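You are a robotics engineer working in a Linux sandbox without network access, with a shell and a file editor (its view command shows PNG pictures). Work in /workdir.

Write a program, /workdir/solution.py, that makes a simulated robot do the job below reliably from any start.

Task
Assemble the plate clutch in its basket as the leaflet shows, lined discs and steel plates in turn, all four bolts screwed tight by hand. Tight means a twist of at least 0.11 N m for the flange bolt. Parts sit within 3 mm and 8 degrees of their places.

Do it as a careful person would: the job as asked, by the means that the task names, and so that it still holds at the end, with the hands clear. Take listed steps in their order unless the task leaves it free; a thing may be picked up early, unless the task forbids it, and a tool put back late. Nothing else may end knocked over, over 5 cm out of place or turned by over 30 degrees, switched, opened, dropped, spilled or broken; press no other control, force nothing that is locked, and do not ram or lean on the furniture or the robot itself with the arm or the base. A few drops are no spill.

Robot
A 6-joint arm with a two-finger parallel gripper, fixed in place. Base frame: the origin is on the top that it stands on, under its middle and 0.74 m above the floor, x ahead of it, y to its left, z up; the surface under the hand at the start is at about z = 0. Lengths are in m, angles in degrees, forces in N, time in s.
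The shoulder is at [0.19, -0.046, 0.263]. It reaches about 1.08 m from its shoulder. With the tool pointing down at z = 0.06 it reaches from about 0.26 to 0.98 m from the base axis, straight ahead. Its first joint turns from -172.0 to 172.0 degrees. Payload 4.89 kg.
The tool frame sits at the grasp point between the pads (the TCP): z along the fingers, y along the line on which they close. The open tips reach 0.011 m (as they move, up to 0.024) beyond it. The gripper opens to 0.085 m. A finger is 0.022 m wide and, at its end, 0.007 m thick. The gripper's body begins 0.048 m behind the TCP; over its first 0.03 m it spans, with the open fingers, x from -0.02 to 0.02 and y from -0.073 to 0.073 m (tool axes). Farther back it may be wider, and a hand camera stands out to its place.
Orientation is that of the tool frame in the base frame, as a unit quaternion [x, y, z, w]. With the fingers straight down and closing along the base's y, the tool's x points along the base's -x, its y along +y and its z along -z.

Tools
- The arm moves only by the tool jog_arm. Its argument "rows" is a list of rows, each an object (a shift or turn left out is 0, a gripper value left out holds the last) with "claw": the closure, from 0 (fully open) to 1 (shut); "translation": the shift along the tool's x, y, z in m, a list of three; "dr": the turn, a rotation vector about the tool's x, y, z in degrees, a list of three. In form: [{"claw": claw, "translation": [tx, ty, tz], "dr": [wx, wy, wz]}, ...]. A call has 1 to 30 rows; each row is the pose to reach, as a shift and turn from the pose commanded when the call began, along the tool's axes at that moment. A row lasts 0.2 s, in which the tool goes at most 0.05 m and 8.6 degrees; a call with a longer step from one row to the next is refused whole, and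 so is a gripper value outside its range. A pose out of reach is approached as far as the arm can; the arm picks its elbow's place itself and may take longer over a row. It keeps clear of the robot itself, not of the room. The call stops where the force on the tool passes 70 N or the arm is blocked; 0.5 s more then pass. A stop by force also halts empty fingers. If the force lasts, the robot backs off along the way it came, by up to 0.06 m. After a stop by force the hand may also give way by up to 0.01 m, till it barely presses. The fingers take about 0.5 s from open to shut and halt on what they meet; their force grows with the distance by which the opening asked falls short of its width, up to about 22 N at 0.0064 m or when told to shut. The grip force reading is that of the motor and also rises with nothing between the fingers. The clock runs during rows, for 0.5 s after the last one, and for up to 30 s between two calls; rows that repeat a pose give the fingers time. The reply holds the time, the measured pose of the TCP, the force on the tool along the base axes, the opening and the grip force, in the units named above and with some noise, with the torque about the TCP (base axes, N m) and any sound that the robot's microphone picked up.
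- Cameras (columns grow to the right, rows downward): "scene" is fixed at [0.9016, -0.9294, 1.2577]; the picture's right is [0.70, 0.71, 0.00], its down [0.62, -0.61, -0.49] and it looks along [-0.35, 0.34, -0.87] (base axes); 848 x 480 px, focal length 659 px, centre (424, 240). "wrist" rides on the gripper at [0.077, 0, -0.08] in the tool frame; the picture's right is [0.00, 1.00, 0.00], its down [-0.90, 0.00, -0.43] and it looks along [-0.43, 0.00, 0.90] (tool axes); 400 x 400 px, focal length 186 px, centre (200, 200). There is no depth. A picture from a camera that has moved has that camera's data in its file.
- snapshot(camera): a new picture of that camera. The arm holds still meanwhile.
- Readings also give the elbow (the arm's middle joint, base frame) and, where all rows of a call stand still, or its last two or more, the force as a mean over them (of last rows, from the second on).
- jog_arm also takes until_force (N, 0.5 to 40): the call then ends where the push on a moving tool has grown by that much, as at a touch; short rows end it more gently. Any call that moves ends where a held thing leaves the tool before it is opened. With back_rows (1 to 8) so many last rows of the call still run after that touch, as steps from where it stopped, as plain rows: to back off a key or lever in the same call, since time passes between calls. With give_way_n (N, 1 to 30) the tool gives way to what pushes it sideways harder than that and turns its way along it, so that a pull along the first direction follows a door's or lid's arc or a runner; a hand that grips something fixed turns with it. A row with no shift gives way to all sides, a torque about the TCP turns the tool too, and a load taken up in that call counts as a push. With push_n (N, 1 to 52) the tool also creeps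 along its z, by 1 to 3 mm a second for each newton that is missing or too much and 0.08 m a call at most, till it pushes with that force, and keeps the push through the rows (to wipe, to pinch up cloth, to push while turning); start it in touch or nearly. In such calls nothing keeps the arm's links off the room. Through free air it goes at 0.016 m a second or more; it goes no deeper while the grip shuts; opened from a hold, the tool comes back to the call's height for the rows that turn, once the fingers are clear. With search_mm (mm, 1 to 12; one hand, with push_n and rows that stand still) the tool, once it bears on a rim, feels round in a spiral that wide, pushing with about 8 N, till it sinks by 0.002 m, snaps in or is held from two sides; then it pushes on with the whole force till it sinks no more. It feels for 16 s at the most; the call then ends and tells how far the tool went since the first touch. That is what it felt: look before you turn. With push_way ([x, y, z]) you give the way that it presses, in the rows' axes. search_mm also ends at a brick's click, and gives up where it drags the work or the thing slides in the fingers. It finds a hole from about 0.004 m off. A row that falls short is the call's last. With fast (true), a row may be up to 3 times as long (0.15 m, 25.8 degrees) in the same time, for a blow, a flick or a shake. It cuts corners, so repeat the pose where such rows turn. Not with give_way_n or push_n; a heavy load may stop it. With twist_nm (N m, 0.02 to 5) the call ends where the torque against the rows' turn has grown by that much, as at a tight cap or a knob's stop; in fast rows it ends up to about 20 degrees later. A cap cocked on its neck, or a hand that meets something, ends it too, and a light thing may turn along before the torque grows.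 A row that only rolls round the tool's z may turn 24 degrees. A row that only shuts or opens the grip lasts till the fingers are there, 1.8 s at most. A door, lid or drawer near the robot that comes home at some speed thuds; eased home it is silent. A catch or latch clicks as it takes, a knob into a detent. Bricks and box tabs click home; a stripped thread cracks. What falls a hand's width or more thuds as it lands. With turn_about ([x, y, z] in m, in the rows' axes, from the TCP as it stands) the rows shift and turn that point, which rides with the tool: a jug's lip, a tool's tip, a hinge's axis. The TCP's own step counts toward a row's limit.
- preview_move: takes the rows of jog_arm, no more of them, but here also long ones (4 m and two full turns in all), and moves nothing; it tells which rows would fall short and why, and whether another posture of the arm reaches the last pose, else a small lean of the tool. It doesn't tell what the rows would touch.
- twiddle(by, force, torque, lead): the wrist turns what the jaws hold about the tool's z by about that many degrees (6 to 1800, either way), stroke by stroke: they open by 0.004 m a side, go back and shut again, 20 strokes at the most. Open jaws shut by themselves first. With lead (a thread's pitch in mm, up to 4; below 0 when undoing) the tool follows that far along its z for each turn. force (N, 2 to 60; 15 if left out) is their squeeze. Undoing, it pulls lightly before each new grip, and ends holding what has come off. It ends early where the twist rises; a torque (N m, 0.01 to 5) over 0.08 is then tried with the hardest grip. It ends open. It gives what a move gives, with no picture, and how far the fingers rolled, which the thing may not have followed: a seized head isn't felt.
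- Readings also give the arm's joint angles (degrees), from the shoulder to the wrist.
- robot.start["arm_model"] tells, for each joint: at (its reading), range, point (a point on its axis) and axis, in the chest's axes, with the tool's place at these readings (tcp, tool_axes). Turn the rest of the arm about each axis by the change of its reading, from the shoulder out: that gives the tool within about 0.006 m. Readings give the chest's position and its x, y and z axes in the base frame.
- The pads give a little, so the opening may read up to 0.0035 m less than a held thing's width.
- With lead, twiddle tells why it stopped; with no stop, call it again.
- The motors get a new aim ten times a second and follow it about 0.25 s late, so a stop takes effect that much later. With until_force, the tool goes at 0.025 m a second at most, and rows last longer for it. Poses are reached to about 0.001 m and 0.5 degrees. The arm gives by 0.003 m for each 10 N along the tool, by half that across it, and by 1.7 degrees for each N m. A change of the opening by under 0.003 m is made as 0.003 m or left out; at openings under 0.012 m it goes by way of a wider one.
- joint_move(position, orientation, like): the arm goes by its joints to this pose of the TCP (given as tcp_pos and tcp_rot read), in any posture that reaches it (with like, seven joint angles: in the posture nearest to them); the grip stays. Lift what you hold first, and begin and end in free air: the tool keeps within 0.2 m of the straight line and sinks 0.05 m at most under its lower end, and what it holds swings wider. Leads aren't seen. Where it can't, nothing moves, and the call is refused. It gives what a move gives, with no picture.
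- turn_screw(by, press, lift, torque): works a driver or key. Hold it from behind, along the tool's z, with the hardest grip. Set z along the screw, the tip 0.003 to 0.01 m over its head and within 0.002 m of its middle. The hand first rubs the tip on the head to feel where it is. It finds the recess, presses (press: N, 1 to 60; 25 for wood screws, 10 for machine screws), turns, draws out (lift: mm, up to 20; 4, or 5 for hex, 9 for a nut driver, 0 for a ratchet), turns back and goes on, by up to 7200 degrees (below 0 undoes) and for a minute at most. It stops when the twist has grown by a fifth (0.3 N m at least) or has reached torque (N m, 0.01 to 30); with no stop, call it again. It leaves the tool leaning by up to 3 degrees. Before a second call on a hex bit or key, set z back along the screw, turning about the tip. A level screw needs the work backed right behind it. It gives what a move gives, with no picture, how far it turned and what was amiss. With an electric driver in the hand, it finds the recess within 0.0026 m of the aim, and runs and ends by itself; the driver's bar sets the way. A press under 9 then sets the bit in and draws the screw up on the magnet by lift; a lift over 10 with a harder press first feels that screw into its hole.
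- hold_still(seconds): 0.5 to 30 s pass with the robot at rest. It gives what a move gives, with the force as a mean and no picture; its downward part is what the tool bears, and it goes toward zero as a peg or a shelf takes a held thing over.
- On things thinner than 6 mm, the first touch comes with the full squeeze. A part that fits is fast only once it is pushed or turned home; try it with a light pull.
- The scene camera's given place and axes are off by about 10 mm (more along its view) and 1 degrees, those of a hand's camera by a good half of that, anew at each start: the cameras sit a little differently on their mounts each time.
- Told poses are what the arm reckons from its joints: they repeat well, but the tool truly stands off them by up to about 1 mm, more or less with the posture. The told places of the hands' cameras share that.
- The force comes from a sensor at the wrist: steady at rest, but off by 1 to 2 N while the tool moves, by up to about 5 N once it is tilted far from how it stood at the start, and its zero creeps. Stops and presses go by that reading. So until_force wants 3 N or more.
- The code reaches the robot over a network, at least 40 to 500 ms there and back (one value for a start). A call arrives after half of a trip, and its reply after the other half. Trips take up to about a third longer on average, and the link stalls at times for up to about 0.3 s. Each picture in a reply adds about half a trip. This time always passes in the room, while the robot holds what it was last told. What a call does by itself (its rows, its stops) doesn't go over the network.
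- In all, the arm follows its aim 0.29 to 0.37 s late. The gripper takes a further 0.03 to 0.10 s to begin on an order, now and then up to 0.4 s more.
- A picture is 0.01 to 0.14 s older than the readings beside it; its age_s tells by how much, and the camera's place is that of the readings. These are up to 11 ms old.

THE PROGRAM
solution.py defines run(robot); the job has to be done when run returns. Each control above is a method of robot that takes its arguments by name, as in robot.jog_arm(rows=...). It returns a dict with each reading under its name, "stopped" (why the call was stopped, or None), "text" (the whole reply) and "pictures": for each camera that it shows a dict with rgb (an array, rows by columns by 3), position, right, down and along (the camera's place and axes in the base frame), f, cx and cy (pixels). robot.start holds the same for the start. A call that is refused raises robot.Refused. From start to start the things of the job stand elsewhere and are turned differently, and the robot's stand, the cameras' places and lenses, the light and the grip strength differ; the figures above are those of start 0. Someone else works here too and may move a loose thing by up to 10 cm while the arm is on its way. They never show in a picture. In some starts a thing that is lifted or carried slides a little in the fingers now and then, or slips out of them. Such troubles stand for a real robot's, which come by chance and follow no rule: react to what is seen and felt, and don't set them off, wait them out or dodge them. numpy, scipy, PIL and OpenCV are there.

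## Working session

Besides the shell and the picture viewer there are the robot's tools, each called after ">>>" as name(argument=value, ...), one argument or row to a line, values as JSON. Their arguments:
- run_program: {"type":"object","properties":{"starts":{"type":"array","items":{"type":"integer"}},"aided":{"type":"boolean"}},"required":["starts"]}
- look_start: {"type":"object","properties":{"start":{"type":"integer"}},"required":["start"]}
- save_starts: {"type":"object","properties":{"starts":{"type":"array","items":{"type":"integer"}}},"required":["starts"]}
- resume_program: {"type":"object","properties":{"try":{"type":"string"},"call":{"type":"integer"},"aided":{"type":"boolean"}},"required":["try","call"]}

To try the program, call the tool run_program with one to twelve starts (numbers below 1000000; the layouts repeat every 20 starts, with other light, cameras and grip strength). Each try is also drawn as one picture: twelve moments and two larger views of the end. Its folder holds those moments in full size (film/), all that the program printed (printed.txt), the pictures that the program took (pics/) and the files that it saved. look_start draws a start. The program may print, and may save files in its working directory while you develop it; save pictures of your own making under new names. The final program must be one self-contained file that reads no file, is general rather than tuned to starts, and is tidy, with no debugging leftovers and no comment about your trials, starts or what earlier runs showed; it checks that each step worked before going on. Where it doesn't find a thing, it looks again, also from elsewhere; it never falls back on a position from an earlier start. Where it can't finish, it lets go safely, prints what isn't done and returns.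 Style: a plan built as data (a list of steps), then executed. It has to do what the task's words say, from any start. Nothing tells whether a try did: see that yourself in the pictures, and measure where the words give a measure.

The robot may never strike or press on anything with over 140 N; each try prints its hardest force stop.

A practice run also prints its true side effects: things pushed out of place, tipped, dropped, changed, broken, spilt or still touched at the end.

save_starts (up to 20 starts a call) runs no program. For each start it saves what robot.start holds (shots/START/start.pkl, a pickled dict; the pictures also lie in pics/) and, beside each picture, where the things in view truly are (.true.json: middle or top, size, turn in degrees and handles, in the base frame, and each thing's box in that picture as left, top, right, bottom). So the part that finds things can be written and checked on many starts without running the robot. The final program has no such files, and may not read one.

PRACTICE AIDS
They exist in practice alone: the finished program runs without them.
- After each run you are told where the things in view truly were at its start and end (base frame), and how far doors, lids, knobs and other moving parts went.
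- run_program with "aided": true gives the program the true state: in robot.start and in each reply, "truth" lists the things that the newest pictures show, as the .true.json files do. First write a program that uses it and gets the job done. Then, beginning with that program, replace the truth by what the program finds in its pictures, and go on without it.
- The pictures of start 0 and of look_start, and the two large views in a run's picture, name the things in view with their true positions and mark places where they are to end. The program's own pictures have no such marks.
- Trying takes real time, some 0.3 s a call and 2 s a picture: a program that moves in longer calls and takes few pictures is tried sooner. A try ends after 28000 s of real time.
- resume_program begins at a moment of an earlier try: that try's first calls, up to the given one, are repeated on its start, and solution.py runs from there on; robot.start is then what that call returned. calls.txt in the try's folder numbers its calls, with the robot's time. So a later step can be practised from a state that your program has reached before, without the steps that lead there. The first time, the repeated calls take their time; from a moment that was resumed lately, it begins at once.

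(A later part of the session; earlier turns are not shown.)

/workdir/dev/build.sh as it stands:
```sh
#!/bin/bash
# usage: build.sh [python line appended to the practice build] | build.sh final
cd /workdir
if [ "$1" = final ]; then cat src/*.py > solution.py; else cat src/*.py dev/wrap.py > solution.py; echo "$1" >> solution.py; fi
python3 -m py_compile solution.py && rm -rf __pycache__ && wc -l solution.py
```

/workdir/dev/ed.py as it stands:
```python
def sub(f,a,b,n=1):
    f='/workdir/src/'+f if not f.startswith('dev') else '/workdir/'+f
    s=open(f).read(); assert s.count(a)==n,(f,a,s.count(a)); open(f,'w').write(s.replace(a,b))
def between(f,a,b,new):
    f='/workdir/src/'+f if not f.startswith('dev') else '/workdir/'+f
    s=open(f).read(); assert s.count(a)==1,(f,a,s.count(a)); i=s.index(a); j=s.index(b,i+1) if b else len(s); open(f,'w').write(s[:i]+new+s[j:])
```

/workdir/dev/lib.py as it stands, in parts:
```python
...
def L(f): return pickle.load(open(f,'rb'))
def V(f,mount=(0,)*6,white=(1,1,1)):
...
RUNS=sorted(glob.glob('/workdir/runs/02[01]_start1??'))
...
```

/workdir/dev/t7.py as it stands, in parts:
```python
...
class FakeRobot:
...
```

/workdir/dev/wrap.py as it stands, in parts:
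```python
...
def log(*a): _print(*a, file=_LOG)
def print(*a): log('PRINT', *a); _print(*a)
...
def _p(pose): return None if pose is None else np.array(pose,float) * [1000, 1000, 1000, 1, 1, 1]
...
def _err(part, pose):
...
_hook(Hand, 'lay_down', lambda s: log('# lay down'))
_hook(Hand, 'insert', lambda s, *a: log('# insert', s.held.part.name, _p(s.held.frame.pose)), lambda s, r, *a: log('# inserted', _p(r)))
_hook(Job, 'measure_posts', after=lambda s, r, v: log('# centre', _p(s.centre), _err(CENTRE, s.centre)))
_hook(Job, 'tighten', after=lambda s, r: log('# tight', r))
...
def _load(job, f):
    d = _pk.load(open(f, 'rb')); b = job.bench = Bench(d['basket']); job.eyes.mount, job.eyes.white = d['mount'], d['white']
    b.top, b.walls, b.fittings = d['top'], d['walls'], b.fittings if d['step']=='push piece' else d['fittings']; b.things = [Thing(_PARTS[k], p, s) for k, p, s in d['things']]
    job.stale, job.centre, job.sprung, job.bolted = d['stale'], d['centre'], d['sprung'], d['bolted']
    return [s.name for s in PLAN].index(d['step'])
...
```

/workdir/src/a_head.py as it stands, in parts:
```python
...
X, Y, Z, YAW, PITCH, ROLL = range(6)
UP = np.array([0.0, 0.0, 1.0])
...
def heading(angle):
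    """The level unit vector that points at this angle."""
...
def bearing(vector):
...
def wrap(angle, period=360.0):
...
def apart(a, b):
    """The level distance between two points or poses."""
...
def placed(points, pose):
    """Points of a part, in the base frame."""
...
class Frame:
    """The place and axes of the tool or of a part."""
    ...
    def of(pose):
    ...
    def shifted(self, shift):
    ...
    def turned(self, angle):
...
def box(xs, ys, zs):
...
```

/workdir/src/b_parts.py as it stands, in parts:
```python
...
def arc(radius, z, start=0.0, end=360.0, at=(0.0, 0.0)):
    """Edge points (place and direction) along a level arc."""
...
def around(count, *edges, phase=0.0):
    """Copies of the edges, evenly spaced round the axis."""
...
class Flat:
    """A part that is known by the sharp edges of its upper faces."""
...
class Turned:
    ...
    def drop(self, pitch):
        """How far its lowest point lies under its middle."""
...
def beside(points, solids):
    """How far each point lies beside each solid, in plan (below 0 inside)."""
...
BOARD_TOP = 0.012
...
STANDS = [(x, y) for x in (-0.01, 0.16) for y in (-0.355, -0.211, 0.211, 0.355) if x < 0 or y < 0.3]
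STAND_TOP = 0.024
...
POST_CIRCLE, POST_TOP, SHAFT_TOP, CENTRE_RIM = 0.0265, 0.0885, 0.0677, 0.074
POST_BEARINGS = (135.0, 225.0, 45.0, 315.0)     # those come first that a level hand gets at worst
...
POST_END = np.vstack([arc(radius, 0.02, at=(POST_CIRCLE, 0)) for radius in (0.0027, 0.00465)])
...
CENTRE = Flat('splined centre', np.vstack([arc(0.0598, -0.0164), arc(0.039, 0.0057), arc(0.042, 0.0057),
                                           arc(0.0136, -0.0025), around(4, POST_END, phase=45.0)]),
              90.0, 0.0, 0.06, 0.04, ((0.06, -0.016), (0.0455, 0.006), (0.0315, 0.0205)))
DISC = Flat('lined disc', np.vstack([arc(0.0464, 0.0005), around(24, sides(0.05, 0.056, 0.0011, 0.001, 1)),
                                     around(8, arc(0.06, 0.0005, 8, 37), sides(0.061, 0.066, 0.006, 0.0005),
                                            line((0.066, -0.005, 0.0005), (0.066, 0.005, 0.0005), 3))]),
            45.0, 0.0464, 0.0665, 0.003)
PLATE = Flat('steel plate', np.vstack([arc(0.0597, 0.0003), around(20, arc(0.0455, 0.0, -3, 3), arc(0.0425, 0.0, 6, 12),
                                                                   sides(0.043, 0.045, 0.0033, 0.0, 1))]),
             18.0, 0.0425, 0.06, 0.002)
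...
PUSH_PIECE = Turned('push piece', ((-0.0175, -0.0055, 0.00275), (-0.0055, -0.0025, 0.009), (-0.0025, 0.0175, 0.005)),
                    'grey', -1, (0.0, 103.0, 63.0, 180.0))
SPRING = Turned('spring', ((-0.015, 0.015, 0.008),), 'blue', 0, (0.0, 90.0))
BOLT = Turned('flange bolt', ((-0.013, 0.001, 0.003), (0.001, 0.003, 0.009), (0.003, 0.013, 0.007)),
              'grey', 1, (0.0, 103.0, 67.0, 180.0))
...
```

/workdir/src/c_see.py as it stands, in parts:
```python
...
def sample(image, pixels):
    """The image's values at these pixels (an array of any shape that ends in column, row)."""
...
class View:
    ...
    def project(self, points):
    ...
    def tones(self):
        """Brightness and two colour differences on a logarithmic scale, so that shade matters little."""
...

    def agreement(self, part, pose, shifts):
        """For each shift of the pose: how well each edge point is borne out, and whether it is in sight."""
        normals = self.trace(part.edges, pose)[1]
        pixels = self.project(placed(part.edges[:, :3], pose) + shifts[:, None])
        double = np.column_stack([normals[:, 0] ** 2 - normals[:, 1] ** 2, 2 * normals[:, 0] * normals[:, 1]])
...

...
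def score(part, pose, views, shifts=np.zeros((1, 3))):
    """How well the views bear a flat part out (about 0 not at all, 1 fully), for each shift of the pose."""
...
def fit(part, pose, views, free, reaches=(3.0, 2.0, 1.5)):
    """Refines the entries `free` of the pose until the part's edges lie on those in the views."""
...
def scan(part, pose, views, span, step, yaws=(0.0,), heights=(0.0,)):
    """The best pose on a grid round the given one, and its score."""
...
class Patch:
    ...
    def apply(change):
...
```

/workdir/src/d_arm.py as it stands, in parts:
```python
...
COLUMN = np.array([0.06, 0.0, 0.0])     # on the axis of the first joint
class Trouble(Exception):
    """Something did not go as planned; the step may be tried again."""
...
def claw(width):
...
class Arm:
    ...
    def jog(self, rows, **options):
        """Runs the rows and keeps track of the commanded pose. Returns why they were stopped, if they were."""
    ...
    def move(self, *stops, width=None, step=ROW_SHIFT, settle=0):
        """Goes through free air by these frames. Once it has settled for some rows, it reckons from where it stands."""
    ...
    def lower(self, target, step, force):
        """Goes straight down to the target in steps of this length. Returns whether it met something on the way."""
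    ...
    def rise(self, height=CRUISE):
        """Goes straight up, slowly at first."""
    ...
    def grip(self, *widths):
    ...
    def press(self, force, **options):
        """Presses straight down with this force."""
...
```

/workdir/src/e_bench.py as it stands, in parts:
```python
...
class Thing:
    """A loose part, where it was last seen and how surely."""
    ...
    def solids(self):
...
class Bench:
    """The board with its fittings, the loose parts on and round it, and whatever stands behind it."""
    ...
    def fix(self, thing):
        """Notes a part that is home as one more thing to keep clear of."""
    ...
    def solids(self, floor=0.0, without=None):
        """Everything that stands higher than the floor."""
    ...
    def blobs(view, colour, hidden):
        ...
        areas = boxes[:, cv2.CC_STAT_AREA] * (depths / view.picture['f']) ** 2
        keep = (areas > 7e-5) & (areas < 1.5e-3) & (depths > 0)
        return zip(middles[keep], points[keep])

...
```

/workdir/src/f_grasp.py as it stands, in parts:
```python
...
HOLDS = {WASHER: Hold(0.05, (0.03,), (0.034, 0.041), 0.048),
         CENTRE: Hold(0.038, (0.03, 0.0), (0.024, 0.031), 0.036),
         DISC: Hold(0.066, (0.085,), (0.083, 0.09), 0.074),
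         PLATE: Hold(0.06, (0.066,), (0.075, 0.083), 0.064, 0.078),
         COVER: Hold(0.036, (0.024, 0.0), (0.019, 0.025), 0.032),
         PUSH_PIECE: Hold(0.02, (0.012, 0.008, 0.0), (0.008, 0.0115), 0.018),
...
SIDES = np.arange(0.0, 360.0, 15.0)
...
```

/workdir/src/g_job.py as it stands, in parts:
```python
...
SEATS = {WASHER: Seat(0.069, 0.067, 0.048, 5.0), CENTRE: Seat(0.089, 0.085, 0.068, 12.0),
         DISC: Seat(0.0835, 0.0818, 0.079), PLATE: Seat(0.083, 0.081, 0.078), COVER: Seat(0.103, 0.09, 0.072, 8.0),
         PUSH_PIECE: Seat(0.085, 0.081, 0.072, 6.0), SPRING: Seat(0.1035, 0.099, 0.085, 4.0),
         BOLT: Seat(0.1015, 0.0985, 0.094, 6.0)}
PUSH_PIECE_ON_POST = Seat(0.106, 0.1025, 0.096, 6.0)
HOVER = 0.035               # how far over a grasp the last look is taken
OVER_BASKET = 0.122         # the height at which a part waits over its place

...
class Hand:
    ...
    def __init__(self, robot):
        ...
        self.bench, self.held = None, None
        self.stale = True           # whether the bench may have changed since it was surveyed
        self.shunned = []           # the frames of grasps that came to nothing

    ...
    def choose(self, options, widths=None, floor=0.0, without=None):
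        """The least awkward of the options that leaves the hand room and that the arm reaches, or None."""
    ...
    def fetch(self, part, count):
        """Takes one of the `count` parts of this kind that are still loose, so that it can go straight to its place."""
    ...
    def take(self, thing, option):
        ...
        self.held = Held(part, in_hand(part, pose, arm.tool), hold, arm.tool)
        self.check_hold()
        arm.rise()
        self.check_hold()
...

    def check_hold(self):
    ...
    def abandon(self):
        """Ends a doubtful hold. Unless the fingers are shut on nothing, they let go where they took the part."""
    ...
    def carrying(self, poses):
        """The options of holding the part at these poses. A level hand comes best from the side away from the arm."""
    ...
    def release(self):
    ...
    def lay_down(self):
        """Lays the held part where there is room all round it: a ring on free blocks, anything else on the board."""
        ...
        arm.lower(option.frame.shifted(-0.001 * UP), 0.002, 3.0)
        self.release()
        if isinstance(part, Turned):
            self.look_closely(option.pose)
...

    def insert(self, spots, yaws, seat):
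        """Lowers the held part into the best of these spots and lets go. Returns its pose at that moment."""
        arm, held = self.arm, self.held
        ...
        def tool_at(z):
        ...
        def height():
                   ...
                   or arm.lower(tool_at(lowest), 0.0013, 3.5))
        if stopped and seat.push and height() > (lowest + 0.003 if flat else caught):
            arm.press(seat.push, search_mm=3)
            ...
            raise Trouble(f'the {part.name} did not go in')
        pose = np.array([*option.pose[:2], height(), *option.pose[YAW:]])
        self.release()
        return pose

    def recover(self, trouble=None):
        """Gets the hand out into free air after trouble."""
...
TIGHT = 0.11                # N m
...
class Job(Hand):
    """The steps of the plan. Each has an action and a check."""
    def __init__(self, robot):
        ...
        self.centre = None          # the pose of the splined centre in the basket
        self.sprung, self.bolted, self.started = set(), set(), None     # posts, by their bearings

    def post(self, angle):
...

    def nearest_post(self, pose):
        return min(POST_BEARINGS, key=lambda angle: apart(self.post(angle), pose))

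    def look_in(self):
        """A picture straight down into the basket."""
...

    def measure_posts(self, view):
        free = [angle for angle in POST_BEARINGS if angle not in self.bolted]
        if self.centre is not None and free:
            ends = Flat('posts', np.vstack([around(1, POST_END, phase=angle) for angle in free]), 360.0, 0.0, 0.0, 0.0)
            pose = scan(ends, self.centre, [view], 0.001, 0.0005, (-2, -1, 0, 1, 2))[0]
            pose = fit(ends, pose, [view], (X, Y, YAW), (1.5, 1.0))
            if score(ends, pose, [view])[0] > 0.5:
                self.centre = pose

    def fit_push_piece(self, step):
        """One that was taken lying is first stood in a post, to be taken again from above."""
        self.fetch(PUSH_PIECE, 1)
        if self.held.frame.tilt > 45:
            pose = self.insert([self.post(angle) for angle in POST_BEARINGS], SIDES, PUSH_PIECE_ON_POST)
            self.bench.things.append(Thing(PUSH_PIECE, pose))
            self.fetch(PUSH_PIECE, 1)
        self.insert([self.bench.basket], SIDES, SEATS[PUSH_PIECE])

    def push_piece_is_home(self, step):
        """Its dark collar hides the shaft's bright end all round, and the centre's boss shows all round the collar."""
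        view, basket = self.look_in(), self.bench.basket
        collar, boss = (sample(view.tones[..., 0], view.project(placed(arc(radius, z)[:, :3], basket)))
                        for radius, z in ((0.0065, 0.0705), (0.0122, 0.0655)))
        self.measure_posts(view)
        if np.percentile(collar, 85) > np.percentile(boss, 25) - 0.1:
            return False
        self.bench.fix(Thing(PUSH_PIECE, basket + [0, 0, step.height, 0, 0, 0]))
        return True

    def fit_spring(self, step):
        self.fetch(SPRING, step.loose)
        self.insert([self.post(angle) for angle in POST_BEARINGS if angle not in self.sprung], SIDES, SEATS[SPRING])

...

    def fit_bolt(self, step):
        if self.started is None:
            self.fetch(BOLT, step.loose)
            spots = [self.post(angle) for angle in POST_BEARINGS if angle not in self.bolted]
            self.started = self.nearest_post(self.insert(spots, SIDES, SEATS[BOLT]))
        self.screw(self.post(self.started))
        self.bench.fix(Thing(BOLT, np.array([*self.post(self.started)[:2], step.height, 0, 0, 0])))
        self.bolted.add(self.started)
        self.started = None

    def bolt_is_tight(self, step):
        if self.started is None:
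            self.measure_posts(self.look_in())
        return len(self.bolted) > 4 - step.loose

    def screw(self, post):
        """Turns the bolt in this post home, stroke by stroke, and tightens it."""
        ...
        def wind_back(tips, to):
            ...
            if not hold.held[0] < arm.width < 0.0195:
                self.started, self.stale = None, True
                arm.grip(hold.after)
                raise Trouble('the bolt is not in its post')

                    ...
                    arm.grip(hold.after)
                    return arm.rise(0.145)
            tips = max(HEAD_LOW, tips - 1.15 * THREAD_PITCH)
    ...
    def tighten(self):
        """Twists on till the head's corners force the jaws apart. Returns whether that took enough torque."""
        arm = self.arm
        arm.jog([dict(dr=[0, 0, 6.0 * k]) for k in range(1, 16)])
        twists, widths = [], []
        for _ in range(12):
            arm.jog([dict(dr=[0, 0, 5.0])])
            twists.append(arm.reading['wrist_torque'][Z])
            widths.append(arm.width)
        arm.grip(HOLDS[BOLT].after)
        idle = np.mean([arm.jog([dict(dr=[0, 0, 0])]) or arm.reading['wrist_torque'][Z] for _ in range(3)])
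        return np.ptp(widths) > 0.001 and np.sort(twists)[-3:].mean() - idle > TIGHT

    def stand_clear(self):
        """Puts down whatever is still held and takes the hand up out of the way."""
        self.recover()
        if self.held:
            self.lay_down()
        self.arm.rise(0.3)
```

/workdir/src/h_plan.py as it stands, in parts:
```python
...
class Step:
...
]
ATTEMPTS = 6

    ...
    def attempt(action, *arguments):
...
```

View /workdir/v/a.png

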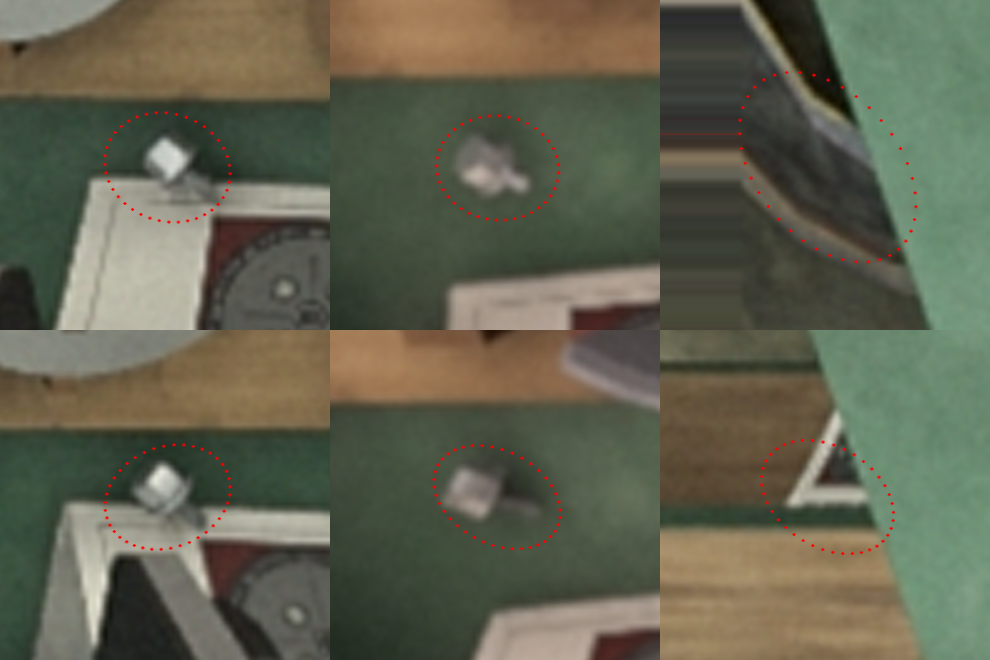

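```bash
cd /workdir && python3 - <<'EOF'
exec(open('dev/ed.py').read())
sub('e_bench.py',"""        keep = (areas > 7e-5) & (areas < 1.5e-3) & (depths > 0)
""","""        whole = (boxes[:, :2].min(axis=1) > 5) & (boxes[:, :2] + boxes[:, 2:4] < np.subtract(mask.shape[::-1], 5)).all(axis=1)
        keep = (areas > 7e-5) & (areas < 1.5e-3) & (depths > 0) & whole
""")
# insertion
between('g_job.py',"        if stopped and seat.push and height() >","        self.check_hold()\n        if height() > caught:",'''        if stopped and option.frame.tilt > 30:
            for offset in PROBES:
                if height() < caught:
                    break
                arm.move(tool_at(seat.meets + 0.0015).shifted(offset))
                arm.lower(tool_at(lowest).shifted(offset), 0.0013, 5.0)
        elif stopped and seat.push and height() > (lowest + 0.003 if flat else caught):
            arm.press(seat.push, search_mm=3)
''')
sub('g_job.py',"""OVER_BASKET = 0.122 ""","""PROBES = [radius * heading(angle) for radius, count in ((0.0, 1), (0.001, 6), (0.002, 10))
          for angle in np.arange(0, 360, 360 / count)]     # where a level hand, whose hold is slight, tries for a hole
OVER_BASKET = 0.122 """)
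sub('g_job.py','''and lets go. Returns its pose at that moment."""''','''and lets go."""''')
sub('g_job.py',"""        pose = np.array([*option.pose[:2], height(), *option.pose[YAW:]])
        self.release()
        return pose
""","""        self.release()
""")
sub('g_job.py',"""        self.sprung, self.bolted, self.started = set(), set(), None     # posts, by their bearings
""","""        self.sprung, self.filled, self.bolted = set(), set(), set()     # posts, by their bearings
""")
between('g_job.py',"    def nearest_post(self, pose):","    def look_in(self):",'''    def posts(self, but):
        return [self.post(angle) for angle in POST_BEARINGS if angle not in but]

''')
between('g_job.py',"    def measure_posts(self, view):","    def push_piece_is_home",'''    def measure_posts(self, view):
        """Notes which posts no longer show their dark hole in a bright ring, and measures the centre by the others."""
        if self.centre is None:
            return
        ends = {angle: around(1, POST_END, phase=angle) for angle in POST_BEARINGS}
        self.filled = set()
        for angle, edges in ends.items():
            pose = scan(Flat('post', edges, 360.0, 0.0, 0.0, 0.0), self.centre, [view], 0.0025, 0.0005)[0]
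            hole, ring = (view.brightness(arc(radius, 0.02, at=POST_CIRCLE * heading(angle)), pose)
                          for radius in (0.001, 0.0037))
            if np.percentile(hole, 80) > np.percentile(ring, 20) - 0.25:
                self.filled.add(angle)
        if len(self.filled) < 4:
            posts = Flat('posts', np.vstack([ends[angle] for angle in ends if angle not in self.filled]), 360.0, 0.0, 0.0, 0.0)
            pose = scan(posts, self.centre, [view], 0.0005, 0.0005, np.arange(-5, 6))[0]
            pose = fit(posts, pose, [view], (X, Y, YAW), (1.5, 1.0))
            if score(posts, pose, [view])[0] > 0.5:
                self.centre = pose

    def fit_push_piece(self, step):
        """One that is taken lying is only stood in a post, to be taken from above at the next attempt."""
        self.fetch(PUSH_PIECE, 1)
        if self.held.frame.tilt > 45:
            self.insert(self.posts(but=()), SIDES, PUSH_PIECE_ON_POST)
        else:
            self.insert([self.bench.basket], SIDES, SEATS[PUSH_PIECE])

''')
between('g_job.py',"        collar, boss = (sample(view.tones","        if np.percentile(collar",'''        collar, boss = view.brightness(arc(0.0065, 0.0705), basket), view.brightness(arc(0.0122, 0.0655), basket)
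        self.measure_posts(view)
        self.bench.things += [Thing(PUSH_PIECE, np.array([*self.post(angle)[:2], 0.0985, 0, 0, 0])) for angle in self.filled]
''')
sub('c_see.py',"""    def agreement(self, part""","""    def brightness(self, edges, pose):
        return sample(self.tones[..., 0], self.project(placed(edges[:, :3], pose)))

    def agreement(self, part""")
sub('g_job.py',"[self.post(angle) for angle in POST_BEARINGS if angle not in self.sprung]","self.posts(but=self.sprung)")
between('g_job.py',"    def fit_bolt(self, step):","    def screw(self, post):",'''    def fit_bolt(self, step):
        """A bolt that stands in a post is screwed home. If there is none, one is put in first."""
        if not self.filled - self.bolted:
            self.fetch(BOLT, step.loose)
            self.insert(self.posts(but=self.filled), SIDES, SEATS[BOLT])
            self.measure_posts(self.look_in())
        for angle in list(self.filled - self.bolted)[:1]:
            self.screw(self.post(angle))
            self.bench.fix(Thing(BOLT, np.array([*self.post(angle)[:2], step.height, 0, 0, 0])))
            self.bolted.add(angle)

    def bolt_is_tight(self, step):
        self.measure_posts(self.look_in())
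        return len(self.bolted & self.filled) > 4 - step.loose

''')
sub('g_job.py',"""                self.started, self.stale = None, True
""","""                self.stale = True
""")
between('g_job.py',"        arm = self.arm\n        arm.jog([dict(dr=[0, 0, 6.0 * k])",None,'''        arm = self.arm

        def feel(*rows):
            arm.jog(list(rows))
            return arm.reading['wrist_torque'][Z], arm.width

        feel(*(dict(dr=[0, 0, 6.0 * k]) for k in range(1, 16)))
        twists, widths = zip(*(feel(dict(dr=[0, 0, 5.0])) for _ in range(12)))
        idle = np.mean([feel(dict(claw=claw(HOLDS[BOLT].after)))[0] for _ in range(3)])
        return np.ptp(widths) > 0.001 and np.mean(sorted(twists)[-3:]) - idle > TIGHT

    def stand_clear(self):
        """Puts down whatever is still held, at worst where it was taken, and takes the hand up out of the way."""
        with suppress(Trouble):
            self.recover()
            if self.held:
                self.lay_down()
        if self.held:
            self.abandon()
        self.arm.rise(0.3)


''')
sub('g_job.py',"""                    arm.grip(hold.after)
                    return arm.rise(0.145)""","""                    return arm.rise(0.145)""")
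sub('h_plan.py',"ATTEMPTS = 6","ATTEMPTS = 8")
sub('dev/wrap.py',"lambda s, r, *a: log('# inserted', _p(r)))","lambda s, r, *a: log('# inserted'))")
sub('dev/wrap.py',"log('# centre', _p(s.centre), _err(CENTRE, s.centre))","log('# centre', _p(s.centre), _err(CENTRE, s.centre), s.filled)")
sub('dev/wrap.py',"job.stale, job.centre, job.sprung, job.bolted = d['stale'], d['centre'], d['sprung'], d['bolted']","job.stale, job.centre, job.sprung, job.bolted = d['stale'], d['centre'], d['sprung'], d['bolted']; job.filled = set(job.bolted)")
EOF
sed -n '/def lay_down/,/def insert/p' src/g_job.py
```

```text
    def lay_down(self):
        """Lays the held part where there is room all round it: a ring on free blocks, anything else on the board."""
        arm, bench, held = self.arm, self.bench, self.held
        part, lay = held.part, held.taken * held.frame
        axis, poses = lay.axes.apply(UP), []
        if part in (DISC, PLATE):
            for spot in placed([[*stand, STAND_TOP + part.height / 2] for stand in STANDS], bench.basket):
                if all(apart(spot, thing.pose) > 0.08 for thing in bench.things) and apart(spot, COLUMN) > 0.3:
                    poses += [([*spot, lay.pose[YAW] + turn, 0, 0], apart(spot, lay.place) / 0.3) for turn in SIDES]
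        else:
            flat = isinstance(part, Flat)
            rest = BOARD_TOP + 0.0005 + (part.height / 2 if flat else part.drop(np.degrees(np.arccos(np.clip(axis[Z], -1, 1)))))
            spots = placed(box(np.arange(0.02, 0.2, 0.02), np.arange(-0.36, 0.37, 0.02), (rest,)), bench.basket)
            rooms = beside(spots, bench.solids(BOARD_TOP)).min(axis=1) - (part.radius if flat else 0.0)
            facing = bearing(axis) if abs(axis[Z]) < 0.9 else held.taken.side
            for (spot, room), turn in product(zip(spots, rooms), (0, 45, -45, 90, -90)):
                if room > 0.005 and apart(spot, COLUMN) > 0.33:
                    poses.append((Frame(spot, lay.axes).turned(bench.basket[YAW] + turn - facing).pose,
                                  max(0.0, 0.04 - room) / 0.005 + apart(spot, lay.place) / 0.3 + abs(turn) / 90))
        option = self.choose(self.carrying(poses), (held.hold.width, held.hold.after), BOARD_TOP)
        if option is None:
            raise Trouble(f'there is no room to lay the {part.name} down')
        arm.travel(option.frame.shifted(0.02 * UP))
        self.check_hold()
        arm.lower(option.frame.shifted(-0.001 * UP), 0.002, 3.0)
        self.release()
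        if isinstance(part, Turned):
            self.look_closely(option.pose)
        else:
            view = self.eyes.look_down(option.pose, 0.15, bench.basket[YAW], OPEN)
            bench.refresh([view], option.pose, 0.03)

    def insert(self, spots, yaws, seat):
```

```bash
cd /workdir && python3 - <<'EOF'
exec(open('dev/ed.py').read())
between('g_job.py',"    def lay_down(self):","        if option is None:\n            raise Trouble(f'there is no room to lay",'''    def free_stands(self):
        """Poses for the held ring on blocks that bear none."""
        bench, lay = self.bench, self.held.taken * self.held.frame
        for spot in placed([[*stand, STAND_TOP + self.held.part.height / 2] for stand in STANDS], bench.basket):
            if all(apart(spot, thing.pose) > 0.08 for thing in bench.things) and apart(spot, COLUMN) > 0.3:
                yield from (([*spot, lay.pose[YAW] + turn, 0, 0], apart(spot, lay.place) / 0.3) for turn in SIDES)

    def free_spots(self):
        """Poses for the held part on the board, as it lay before. One that stood on its head is tipped over."""
        bench, held, lay = self.bench, self.held, self.held.taken * self.held.frame
        flat, axes, fall = isinstance(held.part, Flat), lay.axes, 0.0005
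        if not flat and held.part is not SPRING and axes.apply(UP)[Z] < -0.9:
            axes, fall = Rot.from_rotvec(55 * heading(held.taken.side - 90.0), degrees=True) * axes, 0.005
        axis = axes.apply(UP)
        rest = held.part.height / 2 if flat else held.part.drop(np.degrees(np.arccos(np.clip(axis[Z], -1, 1))))
        spots = placed(box(np.arange(0.02, 0.2, 0.02), np.arange(-0.36, 0.37, 0.02), (BOARD_TOP + rest + fall,)), bench.basket)
        rooms = beside(spots, bench.solids(BOARD_TOP)).min(axis=1) - (held.part.radius if flat else 0.0)
        facing = bearing(axis) if abs(axis[Z]) < 0.9 else held.taken.side
        for (spot, room), turn in product(zip(spots, rooms), (0, 45, -45, 90, -90)):
            if room > 0.005 and apart(spot, COLUMN) > 0.33:
                yield (Frame(spot, axes).turned(bench.basket[YAW] + turn - facing).pose,
                       max(0.0, 0.04 - room) / 0.005 + apart(spot, lay.place) / 0.3 + abs(turn) / 90)

    def lay_down(self):
        """Lays the held part where there is room all round it, and looks how it came to rest."""
        arm, bench, part, hold = self.arm, self.bench, self.held.part, self.held.hold
        poses = self.free_stands() if part in (DISC, PLATE) else self.free_spots()
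        option = self.choose(self.carrying(poses), (hold.width, hold.after), BOARD_TOP)
''')
EOF
cat > /tmp/x.py <<'EOF'
import sys; sys.path.insert(0,'/workdir/dev')
from lib import *
exec(open('dev/t7.py').read().split('for d in [RUNS')[0])
S=L('runs/029_start100/state16.pkl')
j=Job(FakeRobot(S['basket'])); b=j.bench=Bench(S['basket']); b.top,b.walls,b.fittings=S['top'],S['walls'],S['fittings']
for f in ('029_start100/p114','030_start100/p028','030_start100/p098','027_start100/p019'):
    j.centre=S['centre'].copy(); j.measure_posts(V(f'runs/{f}.pkl',S['mount'],S['white'])); print(f,j.filled,j.centre)
for s in (100,101,103,110,116):
  for k in (3,6,10):
    Q=L(f'runs/026_start{s}/state{k:02d}.pkl'); j.centre=Q['centre']+[0,0,0,2,0,0]; j.measure_posts(V(f'runs/026_start{s}/p{Q["call"]:03d}.pkl',Q['mount'],Q['white'])); print(s,j.filled,((j.centre-Q['centre'])*[1e3,1e3,1,1,1,1])[[0,1,3]].round(1),end='; ')
print()
for part in (BOLT,PUSH_PIECE,SPRING):
  for pitch in part.pitches:
    b.things=[Thing(part,np.array([0.46,-0.28,0.012+part.drop(pitch),30,pitch,0]))]; t=b.things[0]
    ok,s=fetch(j,part,1); p=j.choose(j.carrying(j.free_spots()),(j.held.hold.width,j.held.hold.after),BOARD_TOP)
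    print(s,p and (p.pose*[1e3,1e3,1e3,1,1,1]).round(),p and round(p.frame.tilt), p and Frame.of(p.pose).axes.apply(UP).round(2))
EOF
python3 /tmp/x.py
```

```text
029_start100/p114 set() [ 0.3475 -0.3653  0.068   0.093   0.      0.    ]
030_start100/p028 {225.0} [ 0.347  -0.3647  0.068  -2.7052  0.      0.    ]
030_start100/p098 {225.0, 135.0} [ 0.347  -0.3648  0.068  -3.2432  0.      0.    ]
027_start100/p019 set() [ 0.3471 -0.3651  0.068  -0.1492  0.      0.    ]
100 set() [ 0.  0. -0.]; 100 set() [ 0. -0.  0.]; 100 set() [ 0. -0.  0.]; 101 set() [ 0. -0.  0.]; 101 set() [ 0.  0. -0.]; 101 set() [ 0.  -0.1 -0.1]; 103 set() [-0.  0. -0.]; 103 set() [ 0.1 -0.1 -0.1]; 103 set() [ 0.1 -0.1 -0. ]; 110 set() [ 0. -0. -0.]; 110 set() [-0. -0. -0.]; 110 set() [ 0. -0. -0.]; 116 set() [-0. -0. -0.]; 116 set() [ 0. -0. -0.]; 116 set() [-0.  0.  0.]; 
flan s90 l0 r4 [ 487. -305.   26. -180.   -0.    0.] 0 [0. 0. 1.]
flan lying103 SHIFT s120 l0 r5 None None None
flan lying67 SHIFT s120 l0 r5 [ 487. -305.   26. -180.    0.   -0.] 0 [-0. -0.  1.]
flan lying180 SHIFT s120 l0 r4 None None None
push s90 l0 r4 [ 487. -305.   30. -180.   -0.    0.] 0 [0. 0. 1.]
push lying103 SHIFT s120 l0 r5 [ 487. -305.   31.   90.  -55. -180.] 55 [-0.01  0.82 -0.57]
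push lying63 SHIFT s120 l0 r5 [ 487. -305.   30. -180.    0.   -0.] 0 [-0. -0.  1.]
push lying180 SHIFT s120 l0 r4 None None None
spri s90 l0 r3 [ 487. -305.   28. -180.   -0.    0.] 0 [0. 0. 1.]
spri lying90 SHIFT s120 l0 r5 [ 487. -305.   27.    0.  -61.  180.] 0 [ 0.87  0.01 -0.49]
```

```bash
cd /workdir && python3 - <<'EOF'
exec(open('dev/ed.py').read())
between('f_grasp.py',"    x, _, z = frame.axes.apply(UP)","    x, z = (-x, -z)",'''    x, y, z = frame.axes.apply(UP)
    if abs(y) > 0.3:
        return frame
''')
EOF
sed -i 's/^for f in (.029_start100/for f in () and (\x27029_start100/; s/^for s in (100,/for s in () and (100,/; s/0.46,-0.28,/0.49,-0.30,/' /tmp/x.py; python3 /tmp/x.py
```

```text
flan s0 l0 r10 [ 487. -305.   26. -180.   -0.    0.] 0 [0. 0. 1.]
flan lying103 s30 l15 r10 [ 487. -305.   22.    0.  -77. -180.] 15 [ 0.97  0.01 -0.22]
flan lying67 s30 l0 r10 [ 487. -305.   20. -180.  -67.    0.] 0 [0.92 0.01 0.39]
flan lying180 SHIFT s30 l0 r10 [ 487. -305.   30.   90.  -55.  180.] 55 [-0.01  0.82 -0.57]
push s0 l0 r10 [ 487. -305.   30. -180.   -0.    0.] 0 [0. 0. 1.]
push lying103 s30 l15 r10 [ 487. -305.   21.    0.  -77. -180.] 15 [ 0.97  0.01 -0.22]
push lying63 s30 l0 r10 [ 487. -305.   23. -180.  -63.    0.] 0 [0.89 0.01 0.45]
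push lying180 SHIFT s30 l0 r10 [ 487. -305.   31.   90.  -55.  180.] 55 [-0.01  0.82 -0.57]
spri s0 l0 r10 [ 487. -305.   28. -180.   -0.    0.] 0 [0. 0. 1.]
spri lying90 s30 l8 r10 [ 487. -305.   21. -166.  -90.  -13.] 8 [1.   0.02 0.  ]
```

```bash
cd /workdir && dev/build.sh "ATTEMPTS=5"; python3 -m pyflakes solution.py 2>&1 | head
```

```text
1825 solution.py
python3.13: No module named pyflakes
```

>>> run_program(
  starts=[124,125,127,129,131,133,136,137],
  aided=true,
)

```text
start 124: the program ran to its end; ended at 626 s after 402 calls; force stops 0; side effects: none; picture: runs/031_start124/film.png
truly, at the start (base frame, m): centre washer middle [0.547, -0.38, 0.021], turned 90.0 degrees; splined centre middle [0.517, -0.485, 0.032], turned 90.0 degrees; lined disc middle [0.337, -0.626, 0.026], turned 90.0 degrees; toothed steel plate middle [0.337, -0.204, 0.025], turned 90.0 degrees; lined disc middle [0.337, -0.77, 0.026], turned 90.0 degrees; toothed steel plate middle [0.337, -0.06, 0.025], turned 90.0 degrees; lined disc middle [0.507, -0.626, 0.026], turned 90.0 degrees; toothed steel plate middle [0.507, -0.204, 0.025], turned 90.0 degrees; lined disc middle [0.507, -0.77, 0.026], turned 90.0 degrees; push piece middle [0.511, -0.319, 0.03], turned -9.0 degrees; spring cover middle [0.507, -0.06, 0.027], turned 90.0 degrees; blue spring middle [0.498, -0.355, 0.027], turned 22.0 degrees; blue spring middle [0.376, -0.525, 0.027], turned 90.0 degrees; blue spring middle [0.34, -0.533, 0.027], turned 122.0 degrees; blue spring middle [0.258, -0.52, 0.027], turned -27.0 degrees; flange bolt middle [0.444, -0.305, 0.026], turned 90.0 degrees
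truly, at the end (base frame, m): splined centre middle [0.347, -0.415, 0.068], turned 90.0 degrees; lined disc middle [0.346, -0.415, 0.067], turned 45.0 degrees; push piece middle [0.347, -0.415, 0.073], turned -9.0 degrees; spring cover middle [0.346, -0.415, 0.073], turned 90.0 degrees; blue spring middle [0.366, -0.396, 0.076], turned 56.0 degrees; blue spring middle [0.328, -0.397, 0.076], turned 92.0 degrees; blue spring middle [0.328, -0.435, 0.076], turned 152.0 degrees; blue spring middle [0.382, -0.372, 0.083], turned -99.0 degrees; flange bolt middle [0.444, -0.305, 0.026], turned 90.0 degrees; flange bolt middle [0.396, -0.305, 0.026], turned 90.0 degrees; flange bolt middle [0.348, -0.305, 0.026], turned 90.0 degrees; flange bolt middle [0.3, -0.305, 0.026], turned 90.0 degrees; plate clutch leaflet middle [0.107, -0.489, 0.133], turned 91.0 degrees; basket on its holder middle [0.347, -0.415, 0.046], turned 90.0 degrees; plate clutch board middle [0.422, -0.415, 0.014], turned 90.0 degrees
spring 4: no spring is to be seen
spring 4: no spring is to be seen
spring 4: no spring is to be seen
spring 4: no spring is to be seen
spring 4: no spring is to be seen
LEFT ['spring 4'] time 625.7

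start 125: the program ran to its end; ended at 1294 s after 663 calls; force stops 0; side effects: none; picture: runs/031_start125/film.png
truly, at the start (base frame, m): centre washer middle [0.547, -0.38, 0.021], turned 90.0 degrees; splined centre middle [0.517, -0.485, 0.032], turned 90.0 degrees; lined disc middle [0.337, -0.626, 0.026], turned 90.0 degrees; toothed steel plate middle [0.337, -0.204, 0.025], turned 90.0 degrees; lined disc middle [0.337, -0.77, 0.026], turned 90.0 degrees; toothed steel plate middle [0.337, -0.06, 0.025], turned 90.0 degrees; lined disc middle [0.507, -0.626, 0.026], turned 90.0 degrees; toothed steel plate middle [0.507, -0.204, 0.025], turned 90.0 degrees; lined disc middle [0.507, -0.77, 0.026], turned 90.0 degrees; push piece middle [0.547, -0.31, 0.032], turned 90.0 degrees; spring cover middle [0.507, -0.06, 0.027], turned 90.0 degrees; blue spring middle [0.424, -0.525, 0.027], turned 90.0 degrees; blue spring middle [0.468, -0.339, 0.027], turned -160.0 degrees; blue spring middle [0.49, -0.385, 0.027], turned -64.0 degrees; blue spring middle [0.28, -0.525, 0.027], turned 90.0 degrees; flange bolt middle [0.444, -0.305, 0.026], turned 90.0 degrees
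truly, at the end (base frame, m): lined disc middle [0.346, -0.416, 0.067], turned 90.0 degrees; push piece middle [0.345, -0.416, 0.073], turned 91.0 degrees; spring cover middle [0.345, -0.416, 0.073], turned 91.0 degrees; flange bolt middle [0.365, -0.435, 0.088], turned 62.0 degrees; flange bolt middle [0.364, -0.396, 0.088], turned 65.0 degrees; flange bolt middle [0.325, -0.398, 0.088], turned 106.0 degrees; flange bolt middle [0.327, -0.436, 0.088], turned 66.0 degrees; plate clutch leaflet middle [0.118, -0.446, 0.133], turned 95.0 degrees; basket on its holder middle [0.345, -0.416, 0.046], turned 90.0 degrees; plate clutch board middle [0.421, -0.416, 0.014], turned 90.0 degrees
centre washer: the part slipped out of the fingers
push piece: no push piece is within reach
spring cover: the part slipped out of the fingers
spring cover: the spring cover is not where it was seen
spring cover: the fingers met something on the way to the spring cover
spring cover: the fingers met something on the way to the spring cover
LEFT [] time 1294.0

start 127: the program ran to its end; ended at 601 s after 390 calls; force stops 0; side effects: none; picture: runs/031_start127/film.png
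truly, at the start (base frame, m): centre washer middle [0.547, -0.38, 0.021], turned 90.0 degrees; splined centre middle [0.517, -0.485, 0.032], turned 90.0 degrees; lined disc middle [0.337, -0.626, 0.026], turned 90.0 degrees; toothed steel plate middle [0.337, -0.204, 0.025], turned 90.0 degrees; lined disc middle [0.337, -0.77, 0.026], turned 90.0 degrees; toothed steel plate middle [0.337, -0.06, 0.025], turned 90.0 degrees; lined disc middle [0.507, -0.626, 0.026], turned 90.0 degrees; toothed steel plate middle [0.507, -0.204, 0.025], turned 90.0 degrees; lined disc middle [0.507, -0.77, 0.026], turned 90.0 degrees; push piece middle [0.464, -0.354, 0.03], turned -92.0 degrees; spring cover middle [0.507, -0.06, 0.027], turned 90.0 degrees; blue spring middle [0.424, -0.525, 0.027], turned 90.0 degrees; blue spring middle [0.376, -0.525, 0.027], turned 90.0 degrees; blue spring middle [0.318, -0.512, 0.027], turned 11.0 degrees; blue spring middle [0.253, -0.519, 0.027], turned 92.0 degrees; flange bolt middle [0.444, -0.305, 0.026], turned 90.0 degrees
truly, at the end (base frame, m): splined centre middle [0.347, -0.415, 0.068], turned 90.0 degrees; lined disc middle [0.347, -0.415, 0.067], turned 90.0 degrees; push piece middle [0.347, -0.415, 0.073], turned -91.0 degrees; spring cover middle [0.347, -0.415, 0.073], turned 90.0 degrees; blue spring middle [0.367, -0.396, 0.076], turned 125.0 degrees; blue spring middle [0.328, -0.434, 0.076], turned 152.0 degrees; blue spring middle [0.328, -0.395, 0.076], turned -64.0 degrees; blue spring middle [0.253, -0.519, 0.027], turned 92.0 degrees; flange bolt middle [0.444, -0.305, 0.026], turned 90.0 degrees; flange bolt middle [0.396, -0.305, 0.026], turned 90.0 degrees; flange bolt middle [0.348, -0.305, 0.026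], turned 90.0 degrees; flange bolt middle [0.3, -0.305, 0.026], turned 90.0 degrees; plate clutch leaflet middle [0.104, -0.473, 0.133], turned 98.0 degrees; basket on its holder middle [0.347, -0.415, 0.046], turned 90.0 degrees; plate clutch board middle [0.422, -0.415, 0.014], turned 90.0 degrees
spring 4: the spring is not where it was seen
spring 4: the spring is not where it was seen
spring 4: the spring is not where it was seen
spring 4: the spring is not where it was seen
spring 4: the spring is not where it was seen
LEFT ['spring 4'] time 601.4

start 129: the program ran to its end; ended at 1294 s after 752 calls; force stops 0; side effects: none; picture: runs/031_start129/film.png
truly, at the start (base frame, m): centre washer middle [0.497, -0.38, 0.021], turned 90.0 degrees; splined centre middle [0.467, -0.485, 0.032], turned 90.0 degrees; lined disc middle [0.287, -0.626, 0.026], turned 90.0 degrees; toothed steel plate middle [0.287, -0.204, 0.025], turned 90.0 degrees; lined disc middle [0.287, -0.77, 0.026], turned 90.0 degrees; toothed steel plate middle [0.287, -0.06, 0.025], turned 90.0 degrees; lined disc middle [0.457, -0.626, 0.026], turned 90.0 degrees; toothed steel plate middle [0.457, -0.204, 0.025], turned 90.0 degrees; lined disc middle [0.457, -0.77, 0.026], turned 90.0 degrees; push piece middle [0.401, -0.344, 0.03], turned -86.0 degrees; spring cover middle [0.457, -0.06, 0.027], turned 90.0 degrees; blue spring middle [0.374, -0.525, 0.027], turned 90.0 degrees; blue spring middle [0.326, -0.525, 0.027], turned 90.0 degrees; blue spring middle [0.278, -0.525, 0.027], turned 90.0 degrees; blue spring middle [0.23, -0.525, 0.027], turned 90.0 degrees; flange bolt middle [0.419, -0.391, 0.022], turned 6.0 degrees
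truly, at the end (base frame, m): lined disc middle [0.296, -0.414, 0.067], turned -1.0 degrees; push piece middle [0.296, -0.414, 0.073], turned -84.0 degrees; spring cover middle [0.296, -0.414, 0.073], turned 89.0 degrees; flange bolt middle [0.316, -0.396, 0.088], turned -111.0 degrees; flange bolt middle [0.276, -0.432, 0.088], turned 54.0 degrees; flange bolt middle [0.278, -0.394, 0.088], turned 88.0 degrees; flange bolt middle [0.314, -0.434, 0.088], turned -82.0 degrees; basket on its holder middle [0.297, -0.414, 0.046], turned 90.0 degrees; plate clutch leaflet middle [0.047, -0.471, 0.133], turned 90.0 degrees; plate clutch board middle [0.372, -0.415, 0.014], turned 90.0 degrees
flange bolt 1: the fingers do not hold the flange bolt
flange bolt 1: the part slipped out of the fingers
flange bolt 4: the fingers do not hold the flange bolt
flange bolt 4: the fingers do not hold the flange bolt
LEFT [] time 1294.2

start 131: the program ran to its end; ended at 1237 s after 653 calls; force stops 0; side effects: none; picture: runs/031_start131/film.png
truly, at the start (base frame, m): centre washer middle [0.547, -0.33, 0.021], turned 90.0 degrees; splined centre middle [0.517, -0.435, 0.032], turned 90.0 degrees; lined disc middle [0.337, -0.576, 0.026], turned 90.0 degrees; toothed steel plate middle [0.337, -0.154, 0.025], turned 90.0 degrees; lined disc middle [0.337, -0.72, 0.026], turned 90.0 degrees; toothed steel plate middle [0.337, -0.01, 0.025], turned 90.0 degrees; lined disc middle [0.507, -0.576, 0.026], turned 90.0 degrees; toothed steel plate middle [0.507, -0.154, 0.025], turned 90.0 degrees; lined disc middle [0.507, -0.72, 0.026], turned 90.0 degrees; push piece middle [0.486, -0.285, 0.03], turned -81.0 degrees; spring cover middle [0.507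, -0.01, 0.027], turned 90.0 degrees; blue spring middle [0.424, -0.475, 0.027], turned 90.0 degrees; blue spring middle [0.378, -0.461, 0.027], turned 23.0 degrees; blue spring middle [0.343, -0.483, 0.027], turned -25.0 degrees; blue spring middle [0.28, -0.475, 0.027], turned 90.0 degrees; flange bolt middle [0.444, -0.255, 0.026], turned 90.0 degrees
truly, at the end (base frame, m): lined disc middle [0.346, -0.366, 0.067], turned 90.0 degrees; push piece middle [0.346, -0.366, 0.073], turned -81.0 degrees; spring cover middle [0.346, -0.366, 0.073], turned 89.0 degrees; blue spring middle [0.326, -0.385, 0.075], turned 104.0 degrees; blue spring middle [0.326, -0.346, 0.075], turned 33.0 degrees; blue spring middle [0.364, -0.385, 0.075], turned -57.0 degrees; blue spring middle [0.365, -0.347, 0.075], turned 121.0 degrees; flange bolt middle [0.365, -0.347, 0.088], turned 64.0 degrees; flange bolt middle [0.326, -0.385, 0.088], turned 63.0 degrees; flange bolt middle [0.327, -0.346, 0.088], turned 32.0 degrees; flange bolt middle [0.365, -0.385, 0.088], turned -57.0 degrees; plate clutch leaflet middle [0.127, -0.39, 0.133], turned 89.0 degrees; basket on its holder middle [0.346, -0.366, 0.046], turned 90.0 degrees; plate clutch board middle [0.421, -0.365, 0.014], turned 90.0 degrees
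steel plate 3: the part slipped out of the fingers
spring 2: the spring is not where it was seen
LEFT [] time 1237.1

start 133: the program ran to its end; ended at 744 s after 481 calls; force stops 0; side effects: none; picture: runs/031_start133/film.png
truly, at the start (base frame, m): centre washer middle [0.547, -0.33, 0.021], turned 90.0 degrees; splined centre middle [0.517, -0.435, 0.032], turned 90.0 degrees; lined disc middle [0.337, -0.576, 0.026], turned 90.0 degrees; toothed steel plate middle [0.337, -0.154, 0.025], turned 90.0 degrees; lined disc middle [0.337, -0.72, 0.026], turned 90.0 degrees; toothed steel plate middle [0.337, -0.01, 0.025], turned 90.0 degrees; lined disc middle [0.507, -0.576, 0.026], turned 90.0 degrees; toothed steel plate middle [0.507, -0.154, 0.025], turned 90.0 degrees; lined disc middle [0.507, -0.72, 0.026], turned 90.0 degrees; push piece middle [0.511, -0.269, 0.03], turned -61.0 degrees; spring cover middle [0.507, -0.01, 0.027], turned 90.0 degrees; blue spring middle [0.424, -0.475, 0.027], turned 90.0 degrees; blue spring middle [0.376, -0.475, 0.027], turned 90.0 degrees; blue spring middle [0.341, -0.475, 0.027], turned 81.0 degrees; blue spring middle [0.28, -0.475, 0.027], turned 90.0 degrees; flange bolt middle [0.452, -0.312, 0.022], turned -9.0 degrees
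truly, at the end (base frame, m): splined centre middle [0.347, -0.365, 0.068], turned 90.0 degrees; lined disc middle [0.346, -0.365, 0.067], turned 90.0 degrees; push piece middle [0.347, -0.365, 0.073], turned -61.0 degrees; spring cover middle [0.347, -0.365, 0.073], turned 89.0 degrees; blue spring middle [0.366, -0.384, 0.076], turned 45.0 degrees; blue spring middle [0.366, -0.347, 0.076], turned 151.0 degrees; blue spring middle [0.328, -0.345, 0.076], turned 4.0 degrees; blue spring middle [0.328, -0.384, 0.076], turned 132.0 degrees; flange bolt middle [0.455, -0.308, 0.022], turned 61.0 degrees; flange bolt middle [0.396, -0.255, 0.026], turned 90.0 degrees; flange bolt middle [0.348, -0.255, 0.026], turned 90.0 degrees; flange bolt middle [0.3, -0.255, 0.026], turned 90.0 degrees; basket on its holder middle [0.347, -0.365, 0.046], turned 90.0 degrees; plate clutch leaflet middle [0.107, -0.446, 0.133], turned 84.0 degrees; plate clutch board middle [0.422, -0.365, 0.014], turned 90.0 degrees
flange bolt 1: the fingers do not hold the flange bolt
flange bolt 1: the fingers do not hold the flange bolt
flange bolt 1: the part slipped out of the fingers
flange bolt 1: the fingers do not hold the flange bolt
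flange bolt 1: the fingers do not hold the flange bolt
LEFT ['flange bolt 1'] time 743.5

start 136: the program ran to its end; ended at 1219 s after 675 calls; force stops 0; side effects: none; picture: runs/031_start136/film.png
truly, at the start (base frame, m): centre washer middle [0.547, -0.33, 0.021], turned 90.0 degrees; splined centre middle [0.517, -0.435, 0.032], turned 90.0 degrees; lined disc middle [0.337, -0.576, 0.026], turned 90.0 degrees; toothed steel plate middle [0.337, -0.154, 0.025], turned 90.0 degrees; lined disc middle [0.337, -0.72, 0.026], turned 90.0 degrees; toothed steel plate middle [0.337, -0.01, 0.025], turned 90.0 degrees; lined disc middle [0.507, -0.576, 0.026], turned 90.0 degrees; toothed steel plate middle [0.507, -0.154, 0.025], turned 90.0 degrees; lined disc middle [0.507, -0.72, 0.026], turned 90.0 degrees; push piece middle [0.535, -0.286, 0.03], turned -165.0 degrees; spring cover middle [0.507, -0.01, 0.027], turned 90.0 degrees; blue spring middle [0.395, -0.481, 0.027], turned -102.0 degrees; blue spring middle [0.485, -0.343, 0.027], turned 171.0 degrees; blue spring middle [0.447, -0.346, 0.027], turned 165.0 degrees; blue spring middle [0.28, -0.475, 0.027], turned 90.0 degrees; flange bolt middle [0.495, -0.306, 0.022], turned -44.0 degrees
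truly, at the end (base frame, m): lined disc middle [0.345, -0.366, 0.067], turned 44.0 degrees; push piece middle [0.344, -0.366, 0.073], turned 121.0 degrees; spring cover middle [0.345, -0.366, 0.073], turned 89.0 degrees; flange bolt middle [0.326, -0.347, 0.088], turned -56.0 degrees; flange bolt middle [0.364, -0.347, 0.088], turned 48.0 degrees; flange bolt middle [0.325, -0.385, 0.088], turned 48.0 degrees; flange bolt middle [0.364, -0.385, 0.088], turned -31.0 degrees; plate clutch leaflet middle [0.114, -0.374, 0.133], turned 87.0 degrees; basket on its holder middle [0.345, -0.366, 0.046], turned 90.0 degrees; plate clutch board middle [0.421, -0.366, 0.014], turned 90.0 degrees
flange bolt 4: the flange bolt is not where it was seen
LEFT [] time 1219.2

start 137: the program ran to its end; ended at 1350 s after 614 calls; force stops 0; side effects: none; picture: runs/031_start137/film.png
truly, at the start (base frame, m): centre washer middle [0.447, -0.38, 0.021], turned 90.0 degrees; splined centre middle [0.437, -0.475, 0.032], turned -3.0 degrees; lined disc middle [0.237, -0.626, 0.026], turned 90.0 degrees; toothed steel plate middle [0.237, -0.204, 0.025], turned 90.0 degrees; lined disc middle [0.237, -0.77, 0.026], turned 90.0 degrees; toothed steel plate middle [0.237, -0.06, 0.025], turned 90.0 degrees; lined disc middle [0.407, -0.626, 0.026], turned 90.0 degrees; toothed steel plate middle [0.407, -0.204, 0.025], turned 90.0 degrees; lined disc middle [0.407, -0.77, 0.026], turned 90.0 degrees; push piece middle [0.38, -0.355, 0.03], turned -70.0 degrees; spring cover middle [0.407, -0.06, 0.027], turned 90.0 degrees; blue spring middle [0.324, -0.525, 0.027], turned 90.0 degrees; blue spring middle [0.276, -0.525, 0.027], turned 90.0 degrees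; blue spring middle [0.161, -0.532, 0.027], turned -24.0 degrees; blue spring middle [0.344, -0.426, 0.027], turned -80.0 degrees; flange bolt middle [0.344, -0.305, 0.026], turned 90.0 degrees
truly, at the end (base frame, m): lined disc middle [0.247, -0.415, 0.067], turned 135.0 degrees; push piece middle [0.246, -0.416, 0.073], turned -78.0 degrees; spring cover middle [0.247, -0.416, 0.073], turned 89.0 degrees; blue spring middle [0.228, -0.396, 0.075], turned 29.0 degrees; blue spring middle [0.265, -0.397, 0.075], turned 165.0 degrees; blue spring middle [0.265, -0.435, 0.075], turned 81.0 degrees; blue spring middle [0.228, -0.434, 0.075], turned -35.0 degrees; flange bolt middle [0.265, -0.434, 0.088], turned 61.0 degrees; flange bolt middle [0.266, -0.396, 0.088], turned 65.0 degrees; flange bolt middle [0.227, -0.396, 0.088], turned 105.0 degrees; flange bolt middle [0.227, -0.434, 0.088], turned 64.0 degrees; basket on its holder middle [0.246, -0.415, 0.046], turned 90.0 degrees; plate clutch leaflet middle [-0.004, -0.495, 0.133], turned 88.0 degrees; plate clutch board middle [0.322, -0.415, 0.014], turned 90.0 degrees
centre washer: the part slipped out of the fingers
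steel plate 3: the part slipped out of the fingers
LEFT [] time 1350.1
```

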